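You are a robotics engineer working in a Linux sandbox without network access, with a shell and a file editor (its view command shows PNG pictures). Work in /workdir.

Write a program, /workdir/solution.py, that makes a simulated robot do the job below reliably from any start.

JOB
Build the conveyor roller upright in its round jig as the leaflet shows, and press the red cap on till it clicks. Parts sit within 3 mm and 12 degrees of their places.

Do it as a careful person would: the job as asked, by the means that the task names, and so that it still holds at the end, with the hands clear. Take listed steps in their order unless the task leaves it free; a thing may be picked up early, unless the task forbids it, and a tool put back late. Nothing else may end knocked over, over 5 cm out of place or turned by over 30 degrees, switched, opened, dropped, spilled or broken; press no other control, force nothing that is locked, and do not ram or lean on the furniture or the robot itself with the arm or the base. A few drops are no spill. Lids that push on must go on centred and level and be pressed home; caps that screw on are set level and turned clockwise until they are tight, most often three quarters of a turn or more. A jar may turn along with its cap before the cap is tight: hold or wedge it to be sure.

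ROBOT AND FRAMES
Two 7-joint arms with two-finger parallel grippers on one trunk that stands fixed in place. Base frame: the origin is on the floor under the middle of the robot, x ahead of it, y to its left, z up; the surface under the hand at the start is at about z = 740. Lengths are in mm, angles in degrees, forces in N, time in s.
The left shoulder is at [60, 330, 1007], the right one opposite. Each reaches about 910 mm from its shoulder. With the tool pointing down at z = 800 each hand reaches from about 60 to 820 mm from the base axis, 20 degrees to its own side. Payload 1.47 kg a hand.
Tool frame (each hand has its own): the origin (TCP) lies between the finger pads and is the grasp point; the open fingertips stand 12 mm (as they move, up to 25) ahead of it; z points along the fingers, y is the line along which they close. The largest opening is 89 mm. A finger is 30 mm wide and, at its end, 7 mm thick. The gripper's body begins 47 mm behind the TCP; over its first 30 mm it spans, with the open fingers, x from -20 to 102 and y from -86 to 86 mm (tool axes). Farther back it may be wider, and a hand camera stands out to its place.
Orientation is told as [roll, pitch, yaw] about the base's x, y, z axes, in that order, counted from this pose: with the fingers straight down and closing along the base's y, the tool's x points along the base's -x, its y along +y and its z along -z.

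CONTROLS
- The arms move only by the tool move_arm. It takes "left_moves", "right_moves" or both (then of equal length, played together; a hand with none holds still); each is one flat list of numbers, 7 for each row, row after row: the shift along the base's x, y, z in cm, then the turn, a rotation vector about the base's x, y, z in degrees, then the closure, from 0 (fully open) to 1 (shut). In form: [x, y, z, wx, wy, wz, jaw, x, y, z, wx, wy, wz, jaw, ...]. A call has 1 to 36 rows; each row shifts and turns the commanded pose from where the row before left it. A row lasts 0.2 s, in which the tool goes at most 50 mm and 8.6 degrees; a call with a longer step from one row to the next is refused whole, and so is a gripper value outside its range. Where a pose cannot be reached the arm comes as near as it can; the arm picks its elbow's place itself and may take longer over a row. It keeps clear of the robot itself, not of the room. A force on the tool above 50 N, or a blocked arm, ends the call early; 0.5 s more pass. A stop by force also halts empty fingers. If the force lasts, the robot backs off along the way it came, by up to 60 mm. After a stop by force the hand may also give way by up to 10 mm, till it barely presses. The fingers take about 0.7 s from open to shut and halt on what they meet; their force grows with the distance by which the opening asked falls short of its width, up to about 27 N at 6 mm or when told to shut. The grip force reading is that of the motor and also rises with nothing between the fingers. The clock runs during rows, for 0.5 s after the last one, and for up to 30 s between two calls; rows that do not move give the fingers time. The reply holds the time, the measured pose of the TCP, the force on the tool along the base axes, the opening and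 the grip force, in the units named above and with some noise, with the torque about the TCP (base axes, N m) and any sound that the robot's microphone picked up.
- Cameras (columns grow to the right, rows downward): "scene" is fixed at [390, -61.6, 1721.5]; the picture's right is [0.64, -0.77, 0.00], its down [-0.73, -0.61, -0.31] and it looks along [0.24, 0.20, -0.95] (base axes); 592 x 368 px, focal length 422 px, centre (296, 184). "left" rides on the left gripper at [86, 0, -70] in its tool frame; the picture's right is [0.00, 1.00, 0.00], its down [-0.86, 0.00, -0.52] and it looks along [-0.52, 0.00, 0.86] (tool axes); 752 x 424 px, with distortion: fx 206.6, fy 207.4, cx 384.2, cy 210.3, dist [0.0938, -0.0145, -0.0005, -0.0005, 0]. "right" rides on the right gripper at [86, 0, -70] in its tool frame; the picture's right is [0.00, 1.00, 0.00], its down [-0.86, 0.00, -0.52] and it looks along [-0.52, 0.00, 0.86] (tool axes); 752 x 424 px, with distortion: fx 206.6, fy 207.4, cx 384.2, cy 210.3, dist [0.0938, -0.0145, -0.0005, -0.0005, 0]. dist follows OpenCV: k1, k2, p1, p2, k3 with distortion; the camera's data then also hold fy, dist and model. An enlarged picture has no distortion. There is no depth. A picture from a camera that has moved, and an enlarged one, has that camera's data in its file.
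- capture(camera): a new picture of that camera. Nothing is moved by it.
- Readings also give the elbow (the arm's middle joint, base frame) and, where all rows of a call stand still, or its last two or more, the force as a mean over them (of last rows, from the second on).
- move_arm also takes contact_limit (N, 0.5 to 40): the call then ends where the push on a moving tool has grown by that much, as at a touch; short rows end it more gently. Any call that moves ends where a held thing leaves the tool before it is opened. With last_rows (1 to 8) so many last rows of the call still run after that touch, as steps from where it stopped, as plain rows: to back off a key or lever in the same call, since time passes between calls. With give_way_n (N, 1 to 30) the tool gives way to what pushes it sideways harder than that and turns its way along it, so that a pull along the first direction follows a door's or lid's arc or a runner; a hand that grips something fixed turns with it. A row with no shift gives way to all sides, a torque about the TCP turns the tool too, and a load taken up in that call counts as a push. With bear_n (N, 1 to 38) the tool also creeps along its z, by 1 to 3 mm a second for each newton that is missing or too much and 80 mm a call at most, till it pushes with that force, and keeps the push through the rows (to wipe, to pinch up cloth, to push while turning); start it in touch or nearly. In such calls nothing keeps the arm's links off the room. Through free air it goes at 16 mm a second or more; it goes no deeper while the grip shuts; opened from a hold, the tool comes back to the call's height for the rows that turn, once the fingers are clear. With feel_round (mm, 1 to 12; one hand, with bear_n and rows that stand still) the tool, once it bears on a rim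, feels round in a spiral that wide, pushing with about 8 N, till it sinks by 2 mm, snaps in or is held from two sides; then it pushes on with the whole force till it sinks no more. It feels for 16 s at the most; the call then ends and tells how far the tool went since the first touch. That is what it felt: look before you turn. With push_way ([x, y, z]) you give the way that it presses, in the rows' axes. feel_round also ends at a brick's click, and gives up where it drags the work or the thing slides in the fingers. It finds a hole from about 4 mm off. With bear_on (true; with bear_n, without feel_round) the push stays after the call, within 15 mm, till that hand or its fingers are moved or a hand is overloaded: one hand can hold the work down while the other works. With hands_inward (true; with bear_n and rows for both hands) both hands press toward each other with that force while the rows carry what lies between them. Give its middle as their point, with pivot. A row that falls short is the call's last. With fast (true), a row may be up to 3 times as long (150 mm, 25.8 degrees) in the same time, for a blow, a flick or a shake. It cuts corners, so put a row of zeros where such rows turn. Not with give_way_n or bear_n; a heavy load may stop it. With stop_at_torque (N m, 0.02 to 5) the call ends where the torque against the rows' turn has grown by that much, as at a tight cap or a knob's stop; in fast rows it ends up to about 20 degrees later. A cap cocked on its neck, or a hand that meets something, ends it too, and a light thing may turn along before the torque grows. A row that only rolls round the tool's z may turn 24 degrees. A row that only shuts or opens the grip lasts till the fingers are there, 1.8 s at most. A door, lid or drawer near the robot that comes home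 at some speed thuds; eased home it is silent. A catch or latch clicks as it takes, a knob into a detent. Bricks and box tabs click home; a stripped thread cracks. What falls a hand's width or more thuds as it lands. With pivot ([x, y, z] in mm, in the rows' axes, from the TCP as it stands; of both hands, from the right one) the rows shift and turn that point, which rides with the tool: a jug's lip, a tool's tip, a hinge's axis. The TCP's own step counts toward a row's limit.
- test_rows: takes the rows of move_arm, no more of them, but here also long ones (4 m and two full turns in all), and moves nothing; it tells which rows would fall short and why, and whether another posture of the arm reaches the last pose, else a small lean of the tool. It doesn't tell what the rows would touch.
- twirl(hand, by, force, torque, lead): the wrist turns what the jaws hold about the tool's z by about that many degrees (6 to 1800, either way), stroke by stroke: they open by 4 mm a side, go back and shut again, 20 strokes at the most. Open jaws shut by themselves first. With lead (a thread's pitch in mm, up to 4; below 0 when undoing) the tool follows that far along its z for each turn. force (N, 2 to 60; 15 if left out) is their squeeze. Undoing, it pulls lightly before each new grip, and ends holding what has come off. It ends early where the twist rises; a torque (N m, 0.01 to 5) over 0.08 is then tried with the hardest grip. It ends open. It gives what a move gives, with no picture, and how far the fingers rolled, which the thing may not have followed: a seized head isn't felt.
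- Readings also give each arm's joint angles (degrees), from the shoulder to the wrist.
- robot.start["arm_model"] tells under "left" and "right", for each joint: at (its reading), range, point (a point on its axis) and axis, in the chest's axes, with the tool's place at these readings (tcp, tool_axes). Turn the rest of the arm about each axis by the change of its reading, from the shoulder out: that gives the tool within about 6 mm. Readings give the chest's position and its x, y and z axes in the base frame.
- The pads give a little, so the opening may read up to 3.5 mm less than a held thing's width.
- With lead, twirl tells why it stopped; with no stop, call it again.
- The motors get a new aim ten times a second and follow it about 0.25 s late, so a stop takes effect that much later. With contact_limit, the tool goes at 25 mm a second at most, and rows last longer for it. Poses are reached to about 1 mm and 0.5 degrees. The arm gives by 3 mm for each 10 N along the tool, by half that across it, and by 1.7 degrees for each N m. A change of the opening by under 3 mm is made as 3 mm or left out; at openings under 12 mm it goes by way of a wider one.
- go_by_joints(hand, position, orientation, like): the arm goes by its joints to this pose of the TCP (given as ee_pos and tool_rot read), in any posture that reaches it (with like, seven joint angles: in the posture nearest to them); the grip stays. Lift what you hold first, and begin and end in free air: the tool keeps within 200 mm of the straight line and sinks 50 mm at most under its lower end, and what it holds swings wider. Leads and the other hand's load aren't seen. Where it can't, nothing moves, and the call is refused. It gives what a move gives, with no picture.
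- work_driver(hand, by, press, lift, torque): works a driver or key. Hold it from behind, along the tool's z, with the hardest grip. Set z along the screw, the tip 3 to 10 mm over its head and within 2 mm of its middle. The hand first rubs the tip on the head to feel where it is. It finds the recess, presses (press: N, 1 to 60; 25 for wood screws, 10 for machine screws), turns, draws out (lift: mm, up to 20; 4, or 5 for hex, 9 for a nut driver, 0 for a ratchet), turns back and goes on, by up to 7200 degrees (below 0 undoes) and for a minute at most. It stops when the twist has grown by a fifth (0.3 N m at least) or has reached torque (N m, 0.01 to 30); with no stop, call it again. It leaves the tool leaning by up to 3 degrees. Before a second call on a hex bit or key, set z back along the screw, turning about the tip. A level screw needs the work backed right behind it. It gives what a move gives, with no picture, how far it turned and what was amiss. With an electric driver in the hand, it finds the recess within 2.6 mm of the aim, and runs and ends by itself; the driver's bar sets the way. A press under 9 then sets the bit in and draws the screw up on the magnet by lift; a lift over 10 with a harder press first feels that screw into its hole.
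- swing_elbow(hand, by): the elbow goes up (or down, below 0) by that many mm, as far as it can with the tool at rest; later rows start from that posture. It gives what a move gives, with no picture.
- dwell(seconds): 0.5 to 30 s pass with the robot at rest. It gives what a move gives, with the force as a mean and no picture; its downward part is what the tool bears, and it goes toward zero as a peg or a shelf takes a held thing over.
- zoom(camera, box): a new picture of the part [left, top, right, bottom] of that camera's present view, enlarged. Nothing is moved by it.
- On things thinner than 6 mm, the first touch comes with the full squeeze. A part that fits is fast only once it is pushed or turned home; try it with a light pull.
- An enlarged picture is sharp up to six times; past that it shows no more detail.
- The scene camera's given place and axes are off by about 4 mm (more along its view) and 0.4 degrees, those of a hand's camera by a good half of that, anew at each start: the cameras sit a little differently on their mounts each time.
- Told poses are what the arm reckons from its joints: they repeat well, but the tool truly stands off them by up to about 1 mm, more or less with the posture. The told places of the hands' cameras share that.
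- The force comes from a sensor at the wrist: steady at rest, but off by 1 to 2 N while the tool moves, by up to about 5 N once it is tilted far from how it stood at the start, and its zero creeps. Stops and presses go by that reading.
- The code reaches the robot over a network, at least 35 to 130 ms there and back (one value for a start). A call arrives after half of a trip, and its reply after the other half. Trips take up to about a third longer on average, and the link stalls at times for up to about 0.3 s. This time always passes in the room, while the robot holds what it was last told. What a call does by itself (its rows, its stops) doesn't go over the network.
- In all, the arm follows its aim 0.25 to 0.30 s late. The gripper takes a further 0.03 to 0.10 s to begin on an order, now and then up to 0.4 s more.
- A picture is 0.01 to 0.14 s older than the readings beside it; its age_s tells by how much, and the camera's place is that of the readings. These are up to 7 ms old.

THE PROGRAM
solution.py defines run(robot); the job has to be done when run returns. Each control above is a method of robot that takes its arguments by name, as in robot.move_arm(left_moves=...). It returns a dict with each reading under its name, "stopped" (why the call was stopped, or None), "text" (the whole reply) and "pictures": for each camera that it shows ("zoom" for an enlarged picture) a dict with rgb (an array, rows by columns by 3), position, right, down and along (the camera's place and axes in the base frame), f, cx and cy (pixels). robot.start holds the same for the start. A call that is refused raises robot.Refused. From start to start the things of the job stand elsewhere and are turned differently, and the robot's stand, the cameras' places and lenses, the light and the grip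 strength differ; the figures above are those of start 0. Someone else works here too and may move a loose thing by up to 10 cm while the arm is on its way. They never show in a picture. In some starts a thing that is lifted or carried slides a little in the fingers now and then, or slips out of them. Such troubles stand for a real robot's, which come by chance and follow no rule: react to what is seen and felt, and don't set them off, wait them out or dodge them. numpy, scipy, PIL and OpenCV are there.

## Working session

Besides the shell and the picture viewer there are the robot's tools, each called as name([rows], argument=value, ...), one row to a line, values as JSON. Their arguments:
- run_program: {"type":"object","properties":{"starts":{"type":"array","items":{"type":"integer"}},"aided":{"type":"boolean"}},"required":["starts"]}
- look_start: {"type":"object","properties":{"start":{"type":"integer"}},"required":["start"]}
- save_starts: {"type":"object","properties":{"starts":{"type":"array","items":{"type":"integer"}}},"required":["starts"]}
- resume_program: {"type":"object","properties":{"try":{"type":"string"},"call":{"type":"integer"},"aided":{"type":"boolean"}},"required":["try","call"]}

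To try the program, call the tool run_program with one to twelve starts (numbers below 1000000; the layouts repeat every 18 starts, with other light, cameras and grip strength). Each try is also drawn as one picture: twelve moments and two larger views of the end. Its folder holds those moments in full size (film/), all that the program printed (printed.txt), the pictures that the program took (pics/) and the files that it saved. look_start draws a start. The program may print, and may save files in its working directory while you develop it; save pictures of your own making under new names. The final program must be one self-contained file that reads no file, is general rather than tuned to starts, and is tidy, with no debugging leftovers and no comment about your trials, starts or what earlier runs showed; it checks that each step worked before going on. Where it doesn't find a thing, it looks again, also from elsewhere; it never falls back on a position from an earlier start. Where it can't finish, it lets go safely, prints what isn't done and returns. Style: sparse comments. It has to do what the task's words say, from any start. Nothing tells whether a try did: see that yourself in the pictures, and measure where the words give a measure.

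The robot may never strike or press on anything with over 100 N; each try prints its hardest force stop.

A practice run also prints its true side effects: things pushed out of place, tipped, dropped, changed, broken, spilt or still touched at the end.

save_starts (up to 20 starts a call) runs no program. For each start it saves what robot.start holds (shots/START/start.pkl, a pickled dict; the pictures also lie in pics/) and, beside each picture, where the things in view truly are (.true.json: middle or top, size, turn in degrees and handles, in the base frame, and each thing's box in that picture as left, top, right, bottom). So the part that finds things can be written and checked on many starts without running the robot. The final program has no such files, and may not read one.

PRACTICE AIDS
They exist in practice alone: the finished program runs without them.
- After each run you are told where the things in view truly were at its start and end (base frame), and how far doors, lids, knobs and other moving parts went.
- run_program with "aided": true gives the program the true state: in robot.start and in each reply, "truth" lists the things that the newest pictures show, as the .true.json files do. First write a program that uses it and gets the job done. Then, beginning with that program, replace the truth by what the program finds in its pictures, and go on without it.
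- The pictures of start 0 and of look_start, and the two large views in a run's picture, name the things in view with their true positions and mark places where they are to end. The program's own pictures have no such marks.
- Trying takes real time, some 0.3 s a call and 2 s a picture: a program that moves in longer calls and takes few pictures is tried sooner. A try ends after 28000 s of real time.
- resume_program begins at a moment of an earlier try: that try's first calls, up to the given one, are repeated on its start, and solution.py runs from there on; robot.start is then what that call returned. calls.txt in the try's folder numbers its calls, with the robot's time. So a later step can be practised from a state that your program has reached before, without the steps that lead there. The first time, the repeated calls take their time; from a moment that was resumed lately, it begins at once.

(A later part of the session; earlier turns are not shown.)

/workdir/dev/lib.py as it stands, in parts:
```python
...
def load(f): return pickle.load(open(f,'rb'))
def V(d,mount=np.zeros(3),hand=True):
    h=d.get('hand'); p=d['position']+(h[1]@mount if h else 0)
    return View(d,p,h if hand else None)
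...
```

```bash
cd /workdir && cat dev/p1_geom.py dev/p2_arm.py dev/p3_view.py
```

```text
"""Builds the conveyor roller in its jig.

Parts are pinched with the fingers' corners and the hand leaning, so that the hand's
camera looks down the bore and the hand can follow each part down the shaft.
Lengths are in mm, angles in degrees.
"""
import re
from dataclasses import dataclass, field, replace
from functools import lru_cache
from itertools import product

import cv2
import numpy as np
from scipy import ndimage
from scipy.spatial.transform import Rotation

UP = np.array([0.0, 0.0, 1.0])
TOOL_AT_REST = np.diag([-1.0, 1.0, -1.0])
LEAN = 47.0
SKIM = 1.2
HOVER = 50.0
FULL_OPENING = 89.0
CAMERA_PLACE = np.array([86.0, 0.0, -70.7])
CAMERA_AXES = np.array([[0.0, 1.0, 0.0], [-0.8563, 0.0, -0.5165], [-0.5165, 0.0, 0.8563]])


class Setback(Exception):
    """A step did not work, and may be tried again."""


class GiveUp(Exception):
    """The job cannot be finished."""


# ---------------------------------------------------------------- geometry

def unit(v):
    v = np.asarray(v, float)
    return v / np.linalg.norm(v, axis=-1, keepdims=True)


def length(v):
    return float(np.linalg.norm(v))


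def turn(vector):
    return cv2.Rodrigues(np.radians(np.asarray(vector, float)))[0]


def turn_of(matrix):
    return np.degrees(Rotation.from_matrix(matrix).as_rotvec())


def turn_between(a, b):
    axis = np.cross(a, b)
    angle = np.degrees(np.arctan2(length(axis), a @ b))
    return turn(axis / max(length(axis), 1e-9) * angle)


def heading(azimuth):
    return np.array([np.cos(np.radians(azimuth)), np.sin(np.radians(azimuth)), 0.0])


def azimuth_of(v):
    return float(np.degrees(np.arctan2(v[1], v[0])))


def tilt_of(axis):
    return float(np.degrees(np.arccos(np.clip(axis[2], -1, 1))))


def wrap(angle, period=360.0):
    return (angle + period / 2) % period - period / 2


def leaning(azimuth, lean=LEAN):
    """Tool axes with the fingers leaning toward the azimuth and the camera on the far side."""
    c, s = np.cos(np.radians(lean)), np.sin(np.radians(lean))
    x, z = c * heading(azimuth) + s * UP, s * heading(azimuth) - c * UP
    return np.column_stack([x, np.cross(z, x), z])


def upright_lean(axis):
    """The hand's lean at which an axis, given in the tool frame, stands upright."""
    return float(np.degrees(np.arctan2(axis[0], -axis[2])))


def tip_reach(opening):
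    return np.sqrt(52.0 ** 2 - (opening / 2 - 10) ** 2) - 27.0


def finger_corner(opening):
    """The corner of the pads that is lowest in a leaning hand, in the tool frame."""
    return np.array([-15.0, 0.0, tip_reach(opening)])


# ---------------------------------------------------------------- arms

class Kinematics:
    def __init__(self, start, side):
        model = start["arm_model"][side]
        chest, axes = np.array(start["chest position"]), np.array(start["chest axes"])
        self.zero = np.array(model["at"])
        self.limits = np.array(model["range"]).T
        self.points = np.array(model["point"]) @ axes + chest
        self.axes = unit(np.array(model["axis"]) @ axes)
        self.tcp = np.array(model["tcp"]) @ axes + chest
        self.tool = (np.array(model["tool_axes"]) @ axes).T
        self.shoulder = self.points[0]
        to_wrist = (self.points[5] - self.tcp) @ self.tool
        self.hand_length, self.wrist_offset = -to_wrist[2], length(to_wrist[:2])
        self.outward = np.sign(self.shoulder[1] - chest[1])

    def forward(self, joints):
        rot, shift, points, axes = np.eye(3), np.zeros(3), [], []
        for point, axis, change in zip(self.points, self.axes, joints - self.zero):
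            points.append(rot @ point + shift)
            axes.append(rot @ axis)
            step = turn(axis * change)
            shift = shift + rot @ (point - step @ point)
            rot = rot @ step
        return rot @ self.tcp + shift, rot @ self.tool, np.array(points), np.array(axes)

    def wrist(self, pos, rot):
        """About where the back of the hand and the wrist, which is set off to its side, are for a pose."""
        back = pos - self.hand_length * rot[:, 2]
        return back, back + self.wrist_offset * rot[:, :2] @ unit((self.shoulder - back) @ rot[:, :2])

    def elbow_out(self, points):
        return self.outward * (points[3, 1] - self.shoulder[1])

    def bulge(self, *postures):
        """How far out the elbow gets on a way through the postures."""
        return max(self.elbow_out(self.forward(joints)[2])
                   for a, b in zip(postures, postures[1:]) for joints in np.linspace(a, b, 7))

    def solve(self, pos, rot, seed):
        """Joints for a pose, with the elbow up and off the room at the robot's side."""
        joints = np.array(seed, float)
        liking = np.diag([0.0, 0.0, 1.0, 0.0, 0.45, 0.0, 0.0])
        for _ in range(60):
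            at, axes_at, points, axes = self.forward(joints)
            miss = np.r_[pos - at, 4 * turn_of(rot @ axes_at.T)]
            pose_rates = np.vstack([np.radians(np.cross(axes, at - points)).T, 4 * axes.T])
            out = max(self.elbow_out(points) + 10, 0.0)
            out_rates = np.zeros(7)
            if out:
                out_rates[:3] = self.outward * np.radians(np.cross(axes, points[3] - points))[:3, 1]
            step = np.linalg.lstsq(np.vstack([20 * pose_rates, liking, 2 * out_rates, np.eye(7)]),
                                   np.r_[20 * miss, -liking @ joints, -2 * out, np.zeros(7)], rcond=None)[0]
            step *= min(1.0, 15 / max(np.abs(step).max(), 1e-9))
            joints = np.clip(joints + step, self.limits[0] + 6, self.limits[1] - 6)
            if np.abs(step).max() < 0.2:
                break
        stretch = length(points[5] - points[0])
        if length(miss) > 1.5 or self.elbow_out(points) > 25 or stretch > 644:
            return None
        return joints, length(liking @ joints) + max(stretch - 620, 0)

    def postures(self, pos, rot):
        """The distinct postures for a pose, the easiest first."""
        bearing = azimuth_of(pos - self.shoulder)
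        twist = wrap(bearing - azimuth_of(np.cross(UP, rot[:, 1])))
        bend = 55 - np.degrees(np.arcsin(rot[:, 2] @ heading(bearing)))
        side = -self.outward
        solved = [self.solve(pos, rot, [side * bearing, 25, 0, 105, roll, pitch, side * twist - roll])
                  for roll, pitch in ((0, bend), (60, bend), (-60, bend), (110, 30), (-110, 30))]
        found = []
        for joints, _ in sorted(filter(None, solved), key=lambda solution: solution[1]):
            if all(abs(joints[4] - other[4]) > 30 for other in found):
                found.append(joints)
        return found

    def follow(self, joints, *poses, margin=3):
        """The joints after straight moves through poses, made with the least motion as the robot does it.
        None if the elbow would swing out or a joint would come within a margin of its limit."""
        allowed = max(32, self.elbow_out(self.forward(joints)[2]) + 1)
        for pos, rot in poses:
            for _ in range(70):
                at, axes_at, points, axes = self.forward(joints)
                miss = np.r_[pos - at, 4 * turn_of(rot @ axes_at.T)]
                if length(miss) < 0.1 or self.elbow_out(points) > allowed:
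                    break
                rates = np.vstack([np.radians(np.cross(axes, at - points)).T, 4 * axes.T])
                step = np.linalg.lstsq(rates, miss * min(1.0, 12 / length(miss)), rcond=None)[0]
                joints = np.clip(joints + np.clip(step, -10, 10), self.limits[0] + 3, self.limits[1] - 3)
            if length(miss) >= 0.1 or np.any((joints < self.limits[0] + margin) | (joints > self.limits[1] - margin)):
                return None
        return joints

    def route(self, joints, pos, rot, beyond=None):
        """The postures by which the arm gets to a pose with its elbow kept in.
        From there a straight move is to lead on to the posture `beyond`."""
        goals = self.postures(pos, rot)
        if beyond is None:
            goals = goals[:1]
        else:
            ends = [self.follow(goal, self.forward(beyond)[:2]) for goal in goals]
            fitting = [goal for goal, end in zip(goals, ends) if end is not None and abs(end[4] - beyond[4]) < 60]
            goals = [goal for goal in (self.follow(beyond, (pos, rot)), *fitting) if goal is not None] or goals[:1]
        rolls = np.arange(7) % 2 == 0
        routes = [stops + [goal] for goal in goals
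                  for stops in ([], [np.where(rolls, goal, joints)], [np.where(rolls, joints, goal)])]
        return min(routes, default=None, key=lambda route: (
            max(self.bulge(joints, *route), 45) + 10 * len(route) + max(abs(route[-1][2]) - 30, 0)))


class Arm:
    def __init__(self, robot, side):
        self.robot, self.side = robot, side
        self.kinematics = Kinematics(robot.start, side)
        self.lens = robot.start["pictures"][side]
        self.mount, self.unloaded = np.zeros(3), np.zeros(3)
        self.opening = FULL_OPENING
        self.parked = self.clicked = False
        self.note(robot.start)
        self.aim, self.aim_rot = self.pos, self.rot

    def note(self, reply):
        def reading(name):
            return np.array(reply[f"{self.side}_{name}"], float)
        self.pos = reading("ee_pos")
        self.rot = Rotation.from_euler("xyz", reading("tool_rot"), degrees=True).as_matrix() @ TOOL_AT_REST
        self.force = reading("mean force" if f"{self.side}_mean force" in reply else "force")
        self.width = float(reading("grip_width"))
        self.joints = reading("joint angles")
        self.stopped = reply["stopped"]
        self.clicked |= bool(re.search(r"heard:.*(snap|click)", reply["text"]))

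    def move(self, pos=None, rot=None, opening=None, step=40.0, rest=0, **options):
        """A straight move. Returns False if it was stopped on the way."""
        pos = self.aim if pos is None else np.asarray(pos, float)
        rot = self.aim_rot if rot is None else rot
        self.opening = self.opening if opening is None else min(opening, FULL_OPENING)
        closure = 1 - self.opening / FULL_OPENING
        start, shift, spin = self.aim, pos - self.aim, turn_of(rot @ self.aim_rot.T)
        count = int(max(1, np.ceil(length(shift) / step), np.ceil(length(spin) / min(7.0, step))))
        rows = [[*shift / count / 10, *spin / count, closure]] * count + [[0] * 6 + [closure]] * rest
        self.aim, self.aim_rot = pos, rot
        for first in range(0, len(rows), 36):
            flat = [float(v) for row in rows[first:first + 36] for v in row]
            self.note(self.robot.move_arm(**{f"{self.side}_moves": flat}, **options))
            if self.stopped:
                if length(spin) > 1 or length(shift) < 1:
                    self.aim, self.aim_rot = self.pos, self.rot
                else:
                    self.aim = start + unit(shift) * ((self.pos - start) @ unit(shift))
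                return False
        return True

    def go(self, pos=None, rot=None, **options):
        """A straight move that is meant to touch nothing."""
        if not self.move(pos, rot, **options):
            raise Setback(f"the {self.side} hand was stopped: {self.stopped}")

    def shift(self, by, **options):
        return self.move(self.aim + by, **options)

    def press_down(self, force, rows=6, aside=0.0):
        """Bears straight down with a force. Returns how far the hand sank."""
        before, force = self.pos[2], float(np.clip(force + self.unloaded[2], 1, 38))
        self.move(self.aim + aside, rest=rows - 1, bear_n=force, push_way=[0, 0, -1])
        self.aim = self.pos
        return before - self.pos[2]

    def ease_in(self):
        """Presses a held pin into the hole under it, giving way where the hole's edge pushes it aside."""
        push = np.zeros(3)
        for _ in range(9):
            sunk = self.press_down(7, aside=push / max(5, length(push) / 0.7))
            push = (self.force - self.unloaded) * [1, 1, 0]
            if sunk < 2 and length(push) < 1.2:
                break

    def settle(self, pos, rot=None, within=0.5):
        """Moves to pos and takes out what the joints' friction leaves."""
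        self.go(pos, rot, step=20, rest=2)
        for _ in range(4):
            if length((pos - self.pos)[:2]) < within:
                break
            self.go(self.aim + 0.7 * (pos - self.pos), rest=2)
        self.unloaded = self.force

    def travel(self, pos, rot, beyond=None):
        """A move by the joints through free air."""
        route = self.kinematics.route(self.joints, pos, rot, beyond)
        if route is None:
            raise Setback(f"the {self.side} arm does not reach {np.round(pos)}")
        self.parked = False
        *stops, joints = route
        for between in stops:
            self.swing_by(between, pos)
        for stages in (1, 4, 12):
            for between in np.linspace(self.joints, joints, stages + 1)[1:-1]:
                self.swing_by(between, pos)
            if self.try_swing(pos, rot, joints):
                return
        self.go(pos, rot)
        if length(self.pos - pos) > 10:
            self.aim, self.aim_rot = self.pos, self.rot
            raise Setback(f"the {self.side} arm finds no way to {np.round(pos)}")

    def swing_by(self, joints, goal):
        at, axes, _, _ = self.kinematics.forward(joints)
        at[2] = max(at[2], min(goal[2], self.pos[2]))
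        self.try_swing(at, axes, joints)

    def try_swing(self, pos, rot, joints):
        angles = Rotation.from_matrix(rot @ TOOL_AT_REST).as_euler("xyz", degrees=True)
        try:
            self.note(self.robot.go_by_joints(hand=self.side, position=pos.tolist(), orientation=angles.tolist(),
                                              like=joints.tolist()))
        except self.robot.Refused:
            return False
        self.aim, self.aim_rot = (self.pos, self.rot) if self.stopped else (pos, rot)
        if self.stopped:
            raise Setback(f"the {self.side} arm was stopped: {self.stopped}")
        return True

    def look(self, point, zoom):
        """An enlarged picture round a point."""
        x, y, depth = CAMERA_AXES @ ((point - self.pos) @ self.rot - CAMERA_PLACE - self.mount)
        square = (x * x + y * y) / depth ** 2
        bend = 1 + np.dot(self.lens.get("dist", [0, 0])[:2], [square, square ** 2])
        middle = np.array([self.lens["cx"], self.lens["cy"]]) + self.lens["f"] * bend * np.array([x, y]) / depth
        size = np.array(self.lens["rgb"].shape[1::-1], float)
        half = size / 2 / zoom
        middle = np.clip(middle, half + 0.01, size - half - 0.01)
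        picture = self.robot.zoom(camera=self.side, box=np.r_[middle - half, middle + half].tolist())["pictures"]["zoom"]
        rot = np.column_stack([picture["right"], picture["down"], picture["along"]]) @ CAMERA_AXES
        return View(picture, self.pos + rot @ (CAMERA_PLACE + self.mount), (self.pos, rot, self.width))



# ---------------------------------------------------------------- pictures

class View:
    """An enlarged (so undistorted) picture, with the hand's pose and opening if a hand took it."""

    def __init__(self, picture, position=None, hand=None):
        self.rgb = np.asarray(picture["rgb"], np.float32)
        self.position = np.array(picture["position"] if position is None else position, float)
        self.axes = np.array([picture["right"], picture["down"], picture["along"]], float)
        self.focal = picture["f"]
        self.middle = np.array([picture["cx"], picture["cy"]]) - 0.5
        self.size = np.array(self.rgb.shape[1::-1])
        self.hand = hand
        self.fields = {}

    def project(self, points):
        local = (points - self.position) @ self.axes.T
        return self.middle + self.focal * local[..., :2] / np.maximum(local[..., 2:], 1.0)

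    def onto(self, pixels, z):
        """Where the lines of sight through pixels meet a level plane."""
        rays = (pixels - self.middle) / self.focal @ self.axes[:2] + self.axes[2]
        return self.position + rays * (z - self.position[2]) / rays[..., 2:]

    def scale(self, point):
        """Pixels a millimetre."""
        return self.focal / max((point - self.position) @ self.axes[2], 1.0)

    def sample(self, image, points):
        grid = self.project(points).astype(np.float32)
        return cv2.remap(image, grid, None, cv2.INTER_LINEAR)

    def edges(self, blur):
        """Edge normals as doubled angles, with faint and strong edges made about equal."""
        if not self.fields:
            soft = cv2.GaussianBlur(np.sqrt(self.rgb + 8), (0, 0), 1.0)
            gx, gy = (cv2.Sobel(soft, cv2.CV_32F, *order, scale=1 / 8) for order in ((1, 0), (0, 1)))
            xx, yy, xy = (gx * gx).sum(2), (gy * gy).sum(2), (gx * gy).sum(2)
            level = cv2.dilate(xx + yy, np.ones((5, 5))) + 8 * np.median(xx + yy) + 0.004
            self.fields[0] = np.dstack([xx - yy, 2 * xy]) / level[..., None]
        blur = round(2 * blur) / 2
        if blur not in self.fields:
            self.fields[blur] = cv2.GaussianBlur(self.fields[0], (0, 0), blur) * float(np.hypot(1, blur))
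        return self.fields[blur]

    def shows(self, points):
        """Which points are in the picture and not behind the fingers or the gripper's body."""
        pixels = self.project(points)
        seen = np.all((pixels > 3) & (pixels < self.size - 4), axis=-1)
        if self.hand:
            pos, rot, opening = self.hand
            eye, local = (self.position - pos) @ rot, (points - pos) @ rot
            for low, high in hand_boxes(opening):
                with np.errstate(divide="ignore", invalid="ignore"):
                    a, b = (low - eye) / (local - eye), (high - eye) / (local - eye)
                enter, leave = np.minimum(a, b).max(-1), np.maximum(a, b).min(-1)
                seen &= ~((enter < leave) & (enter < 1) & (leave > 0))
        return seen


def hand_boxes(opening):
    """The fingers, their links and the gripper's body as boxes in the tool frame."""
    half, tip = opening / 2, tip_reach(opening)
    boxes = [([-25, -52, -150], [27, 52, -45])]
    for low, high in (([-16, half, tip - 41], [16, half + 8, tip + 0.5]),
                      ([-10, half, tip - 56], [10, half + 17, tip - 7]),
                      ([-15, half + 6, -75], [15, half * 0.75 + 53, tip - 44])):
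        boxes += [(low, high), ([low[0], -high[1], low[2]], [high[0], -low[1], high[2]])]
    return np.array(boxes, float)


# ---------------------------------------------------------------- fitting shapes to pictures

@dataclass
class Pose:
    """A thing's middle and axes: z along its bore, x square to a flat if it is six-sided."""
    middle: np.ndarray
    rot: np.ndarray = field(default_factory=lambda: np.eye(3))
    match: float = 0.0

    @property
    def axis(self):
        return self.rot[:, 2]

    def at(self, height):
        return self.middle + height * self.axis

    def changed(self, change):
        return Pose(self.middle + change[:3], turn(change[3:]) @ self.rot)

    def inside(self, pos, rot):
        return Pose((self.middle - pos) @ rot, rot.T @ self.rot, self.match)

    def carried(self, pos, rot):
        return Pose(pos + rot @ self.middle, rot @ self.rot, self.match)


def line(a, b, count):
    """Points of an edge, each with the edge's direction."""
    a, b = np.array(a, float), np.array(b, float)
    return np.stack([np.linspace(a, b, count), np.tile(unit(b - a), (count, 1))], 1)


@lru_cache
def ring(radius, height, count=None):
    count = count or int(np.clip(6 * radius, 24, 60))
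    angle = np.linspace(0, 2 * np.pi, count, endpoint=False)
    c, s, zero = np.cos(angle), np.sin(angle), np.zeros(count)
    return np.stack([np.c_[radius * c, radius * s, zero + height], np.c_[-s, c, zero]], 1)


@lru_cache
def hexagon(across, height):
    sides = [(heading(a) * across / 2 + height * UP, heading(a + 90) * across * 0.24) for a in range(0, 360, 60)]
    return np.concatenate([line(middle - half, middle + half, 8) for middle, half in sides])


@lru_cache
def toothed(count, root, tip, height):
    flanks = [line([root + 0.8, side * 2.2, height], [tip - 0.6, side * 1.35, height], 2) for side in (-1, 1)]
    tooth = np.concatenate(flanks + [ring(tip, height, 1), ring(root, height, 1) @ turn(UP * 180 / count)])
    return np.concatenate([tooth @ turn(UP * 360 * k / count) for k in range(count)])


@dataclass(frozen=True)
class Shape:
    """A turned part. Heights count from its middle."""
    barrels: tuple          # radius, bottom, top
    rings: tuple            # radius, height
    hexagons: tuple = ()    # width across flats, height
    bore: float = 0.0
    teeth: tuple = ()       # count, root radius, tip radius, height of the faces
    prism: tuple = ()       # width across flats, bottom, top

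    def outline(self, eye):
        """The edges that are seen from a place in the part's own frame."""
        edges = [ring(*r) for r in self.rings] + [hexagon(*h) for h in self.hexagons]
        away = length(eye[:2])
        uprights = [(radius, azimuth_of(eye) + side * np.degrees(np.arccos(radius / away)), bottom, top)
                    for radius, bottom, top in self.barrels if away > radius for side in (-1, 1)]
        if self.prism:
            uprights += [(self.prism[0] / np.sqrt(3), angle, *self.prism[1:]) for angle in range(30, 360, 60)]
        for radius, angle, bottom, top in uprights:
            count = int(min((top - bottom) * away / length(eye) / 1.2, 40))
            if count > 1:
                edges.append(line(*(radius * heading(angle) + z * UP for z in (bottom + 1, top - 1)), count))
        if self.teeth:
            edges.append(toothed(*self.teeth) * np.array([1, 1, np.sign(eye[2])]))
        edges = np.concatenate(edges)
        return edges[~self.hides(edges[:, 0], eye)]

    def hides(self, points, eye):
        ray = eye - points
        ray[np.abs(ray) < 1e-6] = 1e-6
        nearest = -(points * ray)[:, :2].sum(1) / (ray * ray)[:, :2].sum(1)
        hidden = np.zeros(len(points), bool)
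        cores = ((self.prism[0] / 2 + 0.4, *self.prism[1:]),) if self.prism else ()
        for radius, bottom, top in self.barrels + cores:
            enter, leave = np.clip(np.sort([(z - points[:, 2]) / ray[:, 2] for z in (bottom + 0.1, top - 0.1)], 0), 0, 1)
            off = [np.hypot(*(points + t[:, None] * ray)[:, :2].T) for t in (np.clip(nearest, enter, leave), enter, leave)]
            hidden |= (enter < leave) & (off[0] < radius - 0.05) & (np.maximum(off[1], off[2]) > self.bore + 0.05)
        return hidden


def matches(views, shape, pose, changes, blur):
    """How well the shape's edges lie on edges in the pictures, for each small change (shift, turn) of its pose."""
    total, count = np.zeros(len(changes)), 0
    spins = Rotation.from_rotvec(changes[:, 3:], degrees=True).as_matrix().transpose(0, 2, 1)
    for view in views:
        edges = shape.outline((view.position - pose.middle) @ pose.rot) @ pose.rot.T
        edges = edges[view.shows(edges[:, 0] + pose.middle)]
        if len(edges):
            points = edges[:, 0] @ spins + (pose.middle + changes[:, :3])[:, None]
            way = view.project(edges[:, 0] + pose.middle + 0.1 * edges[:, 1]) - view.project(edges[:, 0] + pose.middle)
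            angle = 2 * np.arctan2(way[:, 1], way[:, 0])
            found = view.sample(view.edges(blur * view.scale(pose.middle)), points)
            total -= found[..., 0] @ np.cos(angle) + found[..., 1] @ np.sin(angle)
            count += len(edges)
    return total / max(count, 30)


def rows_of(spread):
    spread = np.diag(spread) if np.ndim(spread) == 1 else np.array(spread)
    return spread[np.any(spread != 0, axis=1)]


def fit(views, shape, guess, spread, blurs=(1.2, 0.6, 0.3, 0.1), trust=0.004):
    """The pose that suits the pictures best. The rows of `spread` are the changes to be reckoned with."""
    spread = rows_of(spread)
    random = np.random.default_rng(0)
    mean, scatter = np.zeros(len(spread)), np.eye(len(spread))
    pose = guess
    for blur in blurs:
        scatter = 1.5 * scatter + 0.003 * np.eye(len(spread))
        for _ in range(5):
            steps = random.multivariate_normal(0 * mean, scatter, 70 * len(spread))
            merit = matches(views, shape, pose, steps @ spread, blur) - trust * ((mean + steps) ** 2).sum(1)
            best = steps[np.argsort(-merit)[:8 * len(spread)]]
            mean, scatter = mean + best.mean(0), 0.7 * best.T @ best / len(best) + 0.15 * scatter
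            pose = pose.changed(best.mean(0) @ spread)
    pose.match = match_of(views, shape, pose)
    return pose


def fit_closely(views, shape, guess, spread):
    """Like fit, for a good guess, from which edges near by must not draw the shape away."""
    spread = rows_of(spread)
    steps = np.random.default_rng(0).normal(size=(500 * len(spread), len(spread)))
    merit = matches(views, shape, guess, steps @ spread, 0.25) - 0.004 * (steps ** 2).sum(1)
    start = guess.changed(steps[merit.argmax()] @ spread)
    return best_of(fit(views, shape, start, spread / 3, blurs=(0.2, 0.1)), fit(views, shape, guess, spread))


def best_of(*poses):
    return max(poses, key=lambda pose: pose.match)


def match_of(views, shape, pose, blur=0.15):
    return float(matches(views, shape, pose, np.zeros((1, 6)), blur)[0])


def fit_flats(views, shape, pose):
    """Finds how a six-sided thing is turned, and fits it anew."""
    pose = max((Pose(pose.middle, pose.rot @ turn(UP * angle)) for angle in range(-30, 30, 2)),
               key=lambda turned: match_of(views, shape, turned, 0.25))
    return fit(views, shape, pose, along(pose.rot, [0.3, 0.3, 0.5, 1.5, 1.5, 2]), blurs=(0.25, 0.1))


def along(rot, spread):
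    """Shifts along, and turns about, the given axes."""
    return np.diag(spread) @ np.kron(np.eye(2), rot.T)


class Pads:
    """The free edges of the finger pads, in the tool frame."""

    def __init__(self, opening):
        tip, half = tip_reach(opening), opening / 2 + 0.5
        self.edges = np.concatenate([edge for y in (-half, half) for edge in (
            line([-11, y, tip], [11, y, tip], 24), line([-15, y, tip - 4], [-15, y, tip - 32], 24))])

    def outline(self, eye):
        return self.edges


def best_fit(views, shape, guesses, spread, **options):
    return best_of(*(fit(views, shape, guess, spread, **options) for guess in guesses))
```

```bash
cd /workdir && cat dev/tail.py; echo -------; cat dev/taildrop.py | head -80; echo ------; cat dev/t_prop.py; cat dev/lib.py; cat dev/ed.py; cat dev/lg.sh
```

```text
# ================= development logging
import pickle, time, traceback
_log = open('log.txt', 'w', buffering=1); _views = []; _depth = [0]; _t0 = time.time(); _state = {'t': 0, 'truth': {}}
def _f(x):
    if isinstance(x, Pose): return f"Pose({np.round(x.middle,1).tolist()} tilt {tilt_of(x.axis):.1f}@{azimuth_of(x.axis):.0f} spin {azimuth_of(x.rot[:,0])%60:.1f} m {x.match:.2f})"
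    if isinstance(x, Part): return x.name
    if isinstance(x, Arm): return x.side
    if isinstance(x, View): return f"view{x.n}"
    if isinstance(x, Reach): return f"Reach({x.arm.side} {np.round(x.pos).tolist()} az {azimuth_of(np.cross(x.rot[:,1],UP))+180:.0f} lean {np.degrees(np.arctan2(x.rot[2,0],-x.rot[2,2])):.0f} cost {x.cost:.0f})"
    if isinstance(x, np.ndarray): return 'R' if x.ndim > 1 else str(np.round(x, 1).tolist())
    if isinstance(x, (list, tuple)): return '[' + ', '.join(map(_f, x)) + ']'
    if isinstance(x, float): return f"{x:.1f}"
    return str(x)
def _p(*a): print(f"{_state['t']:6.1f} {time.time()-_t0:4.0f} " + ' ' * _depth[0], *a, file=_log)
def _wrap(cls, name, after=None, enter=True):
    fn = getattr(cls, name)
    def w(self, *a, **k):
        if enter: _p(name, *map(_f, a))
        _depth[0] += 1
        try: r = fn(self, *a, **k)
        except Exception as e:
            _depth[0] -= 1
            if not getattr(e, 'told', 0): _p(name, '!!', repr(e)[:150], '' if isinstance(e, Setback) else 'BUG ' + traceback.format_exc())
            e.told = 1; raise
        _depth[0] -= 1
        if after or r is not None: _p(name, '->', _f(r) if r is not None else '', after(self) if after else '')
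        return r
    setattr(cls, name, w)
def _held(j):
    a, p, h = j.load
    return f"held {np.round(h.middle,1).tolist()} lean {np.degrees(np.arctan2(h.axis[0],-h.axis[2])):.1f} roll {np.degrees(h.axis[1]):.1f} m {h.match:.2f} w {a.width}"
for _n in ('pick', 'put_aside', 'stand_shaft', 'thread', 'press_cap', 'add', 'free_hands', 'survey', 'come_over', 'approach', 'take_off', 'make_room', 'shift_aside'):
    if hasattr(Job, _n): _wrap(Job, _n)
for _n in ('inspect', 'locate', 'refine', 'way_on', 'sight_hole'): _wrap(Job, _n, enter=False)
_wrap(Job, 'slide_down', lambda j: f"foot {j.foot()[2]:.1f} seat {j.bench.seat:.1f}", False)
_wrap(Job, 'look_in_hand', _held, False)
_wrap(Job, 'measure_jig', lambda j: _f(j.bench.jig) + f' v{len(_views)-1}', False)
_wrap(Job, 'measure_tip', lambda j: _f(j.bench.tip) + f' v{len(_views)-1}', False)
_wrap(Job, 'calibrate', lambda j: _f([a.mount for a in j.arms]), False)
_wrap(Planner, 'plan', enter=False); _wrap(Planner, 'way_down', enter=False)
_wrap(Bench, 'take_stock', lambda b: f"board {_f(b.low)} {_f(b.high)} {b.top:.1f}" + ''.join(f"\n\t\t{p.name} {_f(q)}" for p, q in b.loose), False)
_pass = Planner.passable
def _pass2(self, part, held, waypoints, way):
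    r = _pass(self, part, held, waypoints, way); arm = way.arm
    if not r and len(waypoints) == 3: _p('   NOPASS', arm.side, _f(arm.joints), _f(arm.aim), _f(turn_of(arm.aim_rot)), _f(waypoints[-1][0]), _f(turn_of(waypoints[-1][1])), _f(way.pos))
    return r
Planner.passable = _pass2
_look = Arm.look
def _look2(self, *a):
    v = _look(self, *a); v.n = len(_views)
    _views.append(dict(rgb=v.rgb.astype('u1'), position=v.position, right=v.axes[0], down=v.axes[1], along=v.axes[2], f=v.focal,
                       cx=v.middle[0] + .5, cy=v.middle[1] + .5, hand=v.hand, t=_state['t'], truth=_state.get('last')))
    return v
Arm.look = _look2
class _Spy:
    def __init__(self, robot): self._r = robot; self._n = 0
    def __getattr__(self, name):
        fn = getattr(self._r, name)
        if name in ('start', 'Refused'): return fn
        def call(**k):
            try: r = fn(**k)
            except self._r.Refused as e: _p('   refused', name, str(e)[:60], np.round(k.get('position', [])), np.round(k.get('like', []))); raise
            self._n += 1; _state['t'] = r.get('t', _state['t']); _state['last'] = r.get('truth')
            side = k.get('hand') or ('left' if 'left_moves' in k else 'right')
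            if name != 'zoom' and self._n > 8 and abs(r[side + '_elbow'][1]) > 375: _p('   ELBOW', name, side, r[side + '_elbow'], r[side + '_joint angles'])
            odd = [l for l in r['text'].split('\n') if any(w in l for w in ('sound', 'lean', 'short', 'heard'))]
            if name != 'zoom' and (r['stopped'] and 'as much as was asked' not in r['stopped'] or odd or _state.get('verbose')):
                _p(f'   #{self._n}', side, r[side + '_ee_pos'], 'F', r.get(side + '_mean force', r[side + '_force']), 'w', r[side + '_grip_width'], str(r['stopped'])[:70], *[o[:150] for o in odd])
            return r
        return call
_press = Job.press_cap
def _press2(self, *a):
    _state['verbose'] = True
    try: return _press(self, *a)
    finally: _state['verbose'] = False
Job.press_cap = _press2
_run = run
def run(robot):
    try: _run(_Spy(robot))
    except Exception: _p(traceback.format_exc()); print(traceback.format_exc()[-600:])
    pickle.dump(_views, open('views.pkl', 'wb'))
-------


# ================= development logging
import pickle, time, traceback
_log = open('log.txt', 'w', buffering=1); _views = []; _depth = [0]; _t0 = time.time(); _state = {'t': 0, 'truth': {}}
def _f(x):
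    if isinstance(x, Pose): return f"Pose({np.round(x.middle,1).tolist()} tilt {tilt_of(x.axis):.1f}@{azimuth_of(x.axis):.0f} spin {azimuth_of(x.rot[:,0])%60:.1f} m {x.match:.2f})"
    if isinstance(x, Part): return x.name
    if isinstance(x, Arm): return x.side
    if isinstance(x, View): return f"view{x.n}"
    if isinstance(x, Reach): return f"Reach({x.arm.side} {np.round(x.pos).tolist()} az {azimuth_of(np.cross(x.rot[:,1],UP))+180:.0f} lean {np.degrees(np.arctan2(x.rot[2,0],-x.rot[2,2])):.0f} cost {x.cost:.0f})"
    if isinstance(x, np.ndarray): return 'R' if x.ndim > 1 else str(np.round(x, 1).tolist())
    if isinstance(x, (list, tuple)): return '[' + ', '.join(map(_f, x)) + ']'
    if isinstance(x, float): return f"{x:.1f}"
    return str(x)
def _p(*a): print(f"{_state['t']:6.1f} {time.time()-_t0:4.0f} " + ' ' * _depth[0], *a, file=_log)
def _wrap(cls, name, after=None, enter=True):
    fn = getattr(cls, name)
    def w(self, *a, **k):
        if enter: _p(name, *map(_f, a))
        _depth[0] += 1
        try: r = fn(self, *a, **k)
        except Exception as e:
            _depth[0] -= 1
            if not getattr(e, 'told', 0): _p(name, '!!', repr(e)[:150], '' if isinstance(e, Setback) else 'BUG ' + traceback.format_exc())
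            e.told = 1; raise
        _depth[0] -= 1
        if after or r is not None: _p(name, '->', _f(r) if r is not None else '', after(self) if after else '')
        return r
    setattr(cls, name, w)
def _held(j):
    a, p, h = j.load
    return f"held {np.round(h.middle,1).tolist()} lean {np.degrees(np.arctan2(h.axis[0],-h.axis[2])):.1f} roll {np.degrees(h.axis[1]):.1f} m {h.match:.2f} w {a.width}"
for _n in ('pick', 'put_aside', 'stand_shaft', 'thread', 'press_cap', 'add', 'free_hands', 'survey', 'come_over', 'approach', 'take_off', 'make_room', 'shift_aside'):
    if hasattr(Job, _n): _wrap(Job, _n)
for _n in ('inspect', 'locate', 'refine', 'way_on', 'sight_hole'): _wrap(Job, _n, enter=False)
_wrap(Job, 'slide_down', lambda j: f"foot {j.foot()[2]:.1f} seat {j.bench.seat:.1f}", False)
_wrap(Job, 'look_in_hand', _held, False)
_wrap(Job, 'measure_jig', lambda j: _f(j.bench.jig) + f' v{len(_views)-1}', False)
_wrap(Job, 'measure_tip', lambda j: _f(j.bench.tip) + f' v{len(_views)-1}', False)
_wrap(Job, 'calibrate', lambda j: _f([a.mount for a in j.arms]), False)
_wrap(Planner, 'plan', enter=False); _wrap(Planner, 'way_down', enter=False)
_wrap(Bench, 'take_stock', lambda b: f"board {_f(b.low)} {_f(b.high)} {b.top:.1f}" + ''.join(f"\n\t\t{p.name} {_f(q)}" for p, q in b.loose), False)
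_pass = Planner.passable
def _pass2(self, part, held, waypoints, way):
    r = _pass(self, part, held, waypoints, way); arm = way.arm
    if not r and len(waypoints) == 3: _p('   NOPASS', arm.side, _f(arm.joints), _f(arm.aim), _f(turn_of(arm.aim_rot)), _f(waypoints[-1][0]), _f(turn_of(waypoints[-1][1])), _f(way.pos))
    return r
Planner.passable = _pass2
_look = Arm.look
def _look2(self, *a):
    v = _look(self, *a); v.n = len(_views)
    _views.append(dict(rgb=v.rgb.astype('u1'), position=v.position, right=v.axes[0], down=v.axes[1], along=v.axes[2], f=v.focal,
                       cx=v.middle[0] + .5, cy=v.middle[1] + .5, hand=v.hand, t=_state['t'], truth=_state.get('last')))
    return v
Arm.look = _look2
class _Spy:
    def __init__(self, robot): self._r = robot; self._n = 0
    def __getattr__(self, name):
        fn = getattr(self._r, name)
        if name in ('start', 'Refused'): return fn
        def call(**k):
            try: r = fn(**k)
            except self._r.Refused as e: _p('   refused', name, str(e)[:60], np.round(k.get('position', [])), np.round(k.get('like', []))); raise
            self._n += 1; _state['t'] = r.get('t', _state['t']); _state['last'] = r.get('truth')
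            side = k.get('hand') or ('left' if 'left_moves' in k else 'right')
            if name != 'zoom' and self._n > 8 and abs(r[side + '_elbow'][1]) > 375: _p('   ELBOW', name, side, r[side + '_elbow'], r[side + '_joint angles'])
            odd = [l for l in r['text'].split('\n') if any(w in l for w in ('sound', 'lean', 'short', 'heard'))]
            if name != 'zoom' and (r['stopped'] and 'as much as was asked' not in r['stopped'] or odd or _state.get('verbose')):
                _p(f'   #{self._n}', side, r[side + '_ee_pos'], 'F', r.get(side + '_mean force', r[side + '_force']), 'w', r[side + '_grip_width'], str(r['stopped'])[:70], *[o[:150] for o in odd])
            return r
        return call
_press = Job.press_cap
def _press2(self, *a):
    _state['verbose'] = True
    try: return _press(self, *a)
    finally: _state['verbose'] = False
Job.press_cap = _press2
_run = run
def run(robot):
------
from lib import *
vs=load('/workdir/runs/034_start109/views.pkl')
print(lying(30,20)[:,2])
for n in (10,11,12,13,16,17,21,22,25):
    v=V(vs[n]); t=time.time(); r=find_lying_shaft(v,746.4,3)
    print(n,'%.1fs'%(time.time()-t),*['%s az %.0f tilt %.0f m %.2f |'%(p.middle.round(),azimuth_of(p.axis),tilt_of(p.axis),p.match) for p in r])
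import glob,pickle,time
for _f in sorted(glob.glob('/workdir/dev/p[0-9]*.py')): exec(compile(open(_f).read(),_f,'exec'))
from show import sheet
np.set_printoptions(suppress=True,precision=2,linewidth=170)
def load(f): return pickle.load(open(f,'rb'))
def V(d,mount=np.zeros(3),hand=True):
    h=d.get('hand'); p=d['position']+(h[1]@mount if h else 0)
    return View(d,p,h if hand else None)
def draw(v,items,crop=None,mag=2):
    im=cv2.resize(v.rgb,None,fx=mag,fy=mag,interpolation=cv2.INTER_CUBIC).clip(0,255).astype('u1')
    for shape,pose in items:
        e=shape.outline((v.position-pose.middle)@pose.rot)[:,0]@pose.rot.T+pose.middle
        for p in v.project(e[v.shows(e)]): cv2.circle(im,tuple(np.round(((p+.5)*mag-.5)*8).astype(int)),8,(255,0,255),-1,cv2.LINE_AA,3)
    if crop:
        c=(v.project(items[0][1].middle)+.5)*mag; r=crop*v.scale(items[0][1].middle)*mag
        im=cv2.resize(cv2.getRectSubPix(im,(int(2*r),int(2*r)),tuple(map(float,c))),(300,300),interpolation=cv2.INTER_AREA)
    return im
def sub(f,a,b):
    s=open(f).read(); assert s.count(a)==1,(f,a,s.count(a)); open(f,'w').write(s.replace(a,b))
def between(f,a,b,new):
    s=open(f).read(); assert s.count(a)==1,(f,a,s.count(a)); i=s.index(a); j=s.index(b,i+1) if b else len(s); open(f,'w').write(s[:i]+new+s[j:])
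# usage: lg.sh run_folder [from-pattern] [lines]
grep -v $'^\t' /workdir/runs/$1/log.txt | grep -v -E ' (come_over|plan|locate|measure_jig) ' | awk -v p="${2:-.}" '$0~p{f=1} f' | sed 's/Pose//; s/  */ /g' | cut -c1-${4:-150} | head -${3:-60}
```

```bash
cd /workdir/dev && cat show.py && cat > t_prop2.py <<'EOF'
from lib import *
vs=load('/workdir/runs/034_start109/views.pkl')
ims=[]
for n in (10,11,12,13,16,17,21,22,25):
    v=V(vs[n]); im=v.rgb.astype('u1').copy(); cv2.putText(im,str(n),(10,40),0,1.2,(255,0,255),2); ims.append(cv2.resize(im,(564,318)))
    print(n,v.position.round(),[ (t.get('name'),t.get('middle')) for t in (vs[n]['truth'] or []) if 'shaft' in str(t.get('name'))])
cv2.imwrite('/workdir/dev/o.png',np.vstack([np.hstack(ims[i:i+3]) for i in (0,3,6)])[...,::-1])
EOF
python3 t_prop2.py
```

```text
import pickle,sys,numpy as np
from PIL import Image, ImageDraw
def sheet(items,cols,scale=1,out='/workdir/m.png'):
    ims=[(n,Image.fromarray(np.clip(a,0,255).astype('u1'))) for n,a in items]
    w=int(max(i.width for _,i in ims)*scale);h=int(max(i.height for _,i in ims)*scale)
    W=Image.new('RGB',(w*cols,h*((len(ims)+cols-1)//cols)))
    for k,(n,i) in enumerate(ims):
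        if scale!=1: i=i.resize((int(i.width*scale),int(i.height*scale)),Image.LANCZOS)
        i=i.convert('RGB');ImageDraw.Draw(i).text((3,3),str(n),fill=(255,255,0)); W.paste(i,(k%cols*w,k//cols*h))
    W.save(out)
10 [ 589.  102. 1174.] [('six-sided roller shaft', None)]
11 [ 588. -120. 1166.] [('six-sided roller shaft', None)]
12 [ 614.  -58. 1037.] [('six-sided roller shaft', None)]
13 [ 621.  -68. 1036.] [('six-sided roller shaft', None)]
16 [ 498.  240. 1224.] [('six-sided roller shaft', None)]
17 [ 498. -260. 1217.] [('six-sided roller shaft', None)]
21 [ 559.  202. 1134.] [('six-sided roller shaft', None)]
22 [ 558. -220. 1127.] [('six-sided roller shaft', None)]
25 [ 591.   58. 1080.] [('six-sided roller shaft', None)]
```

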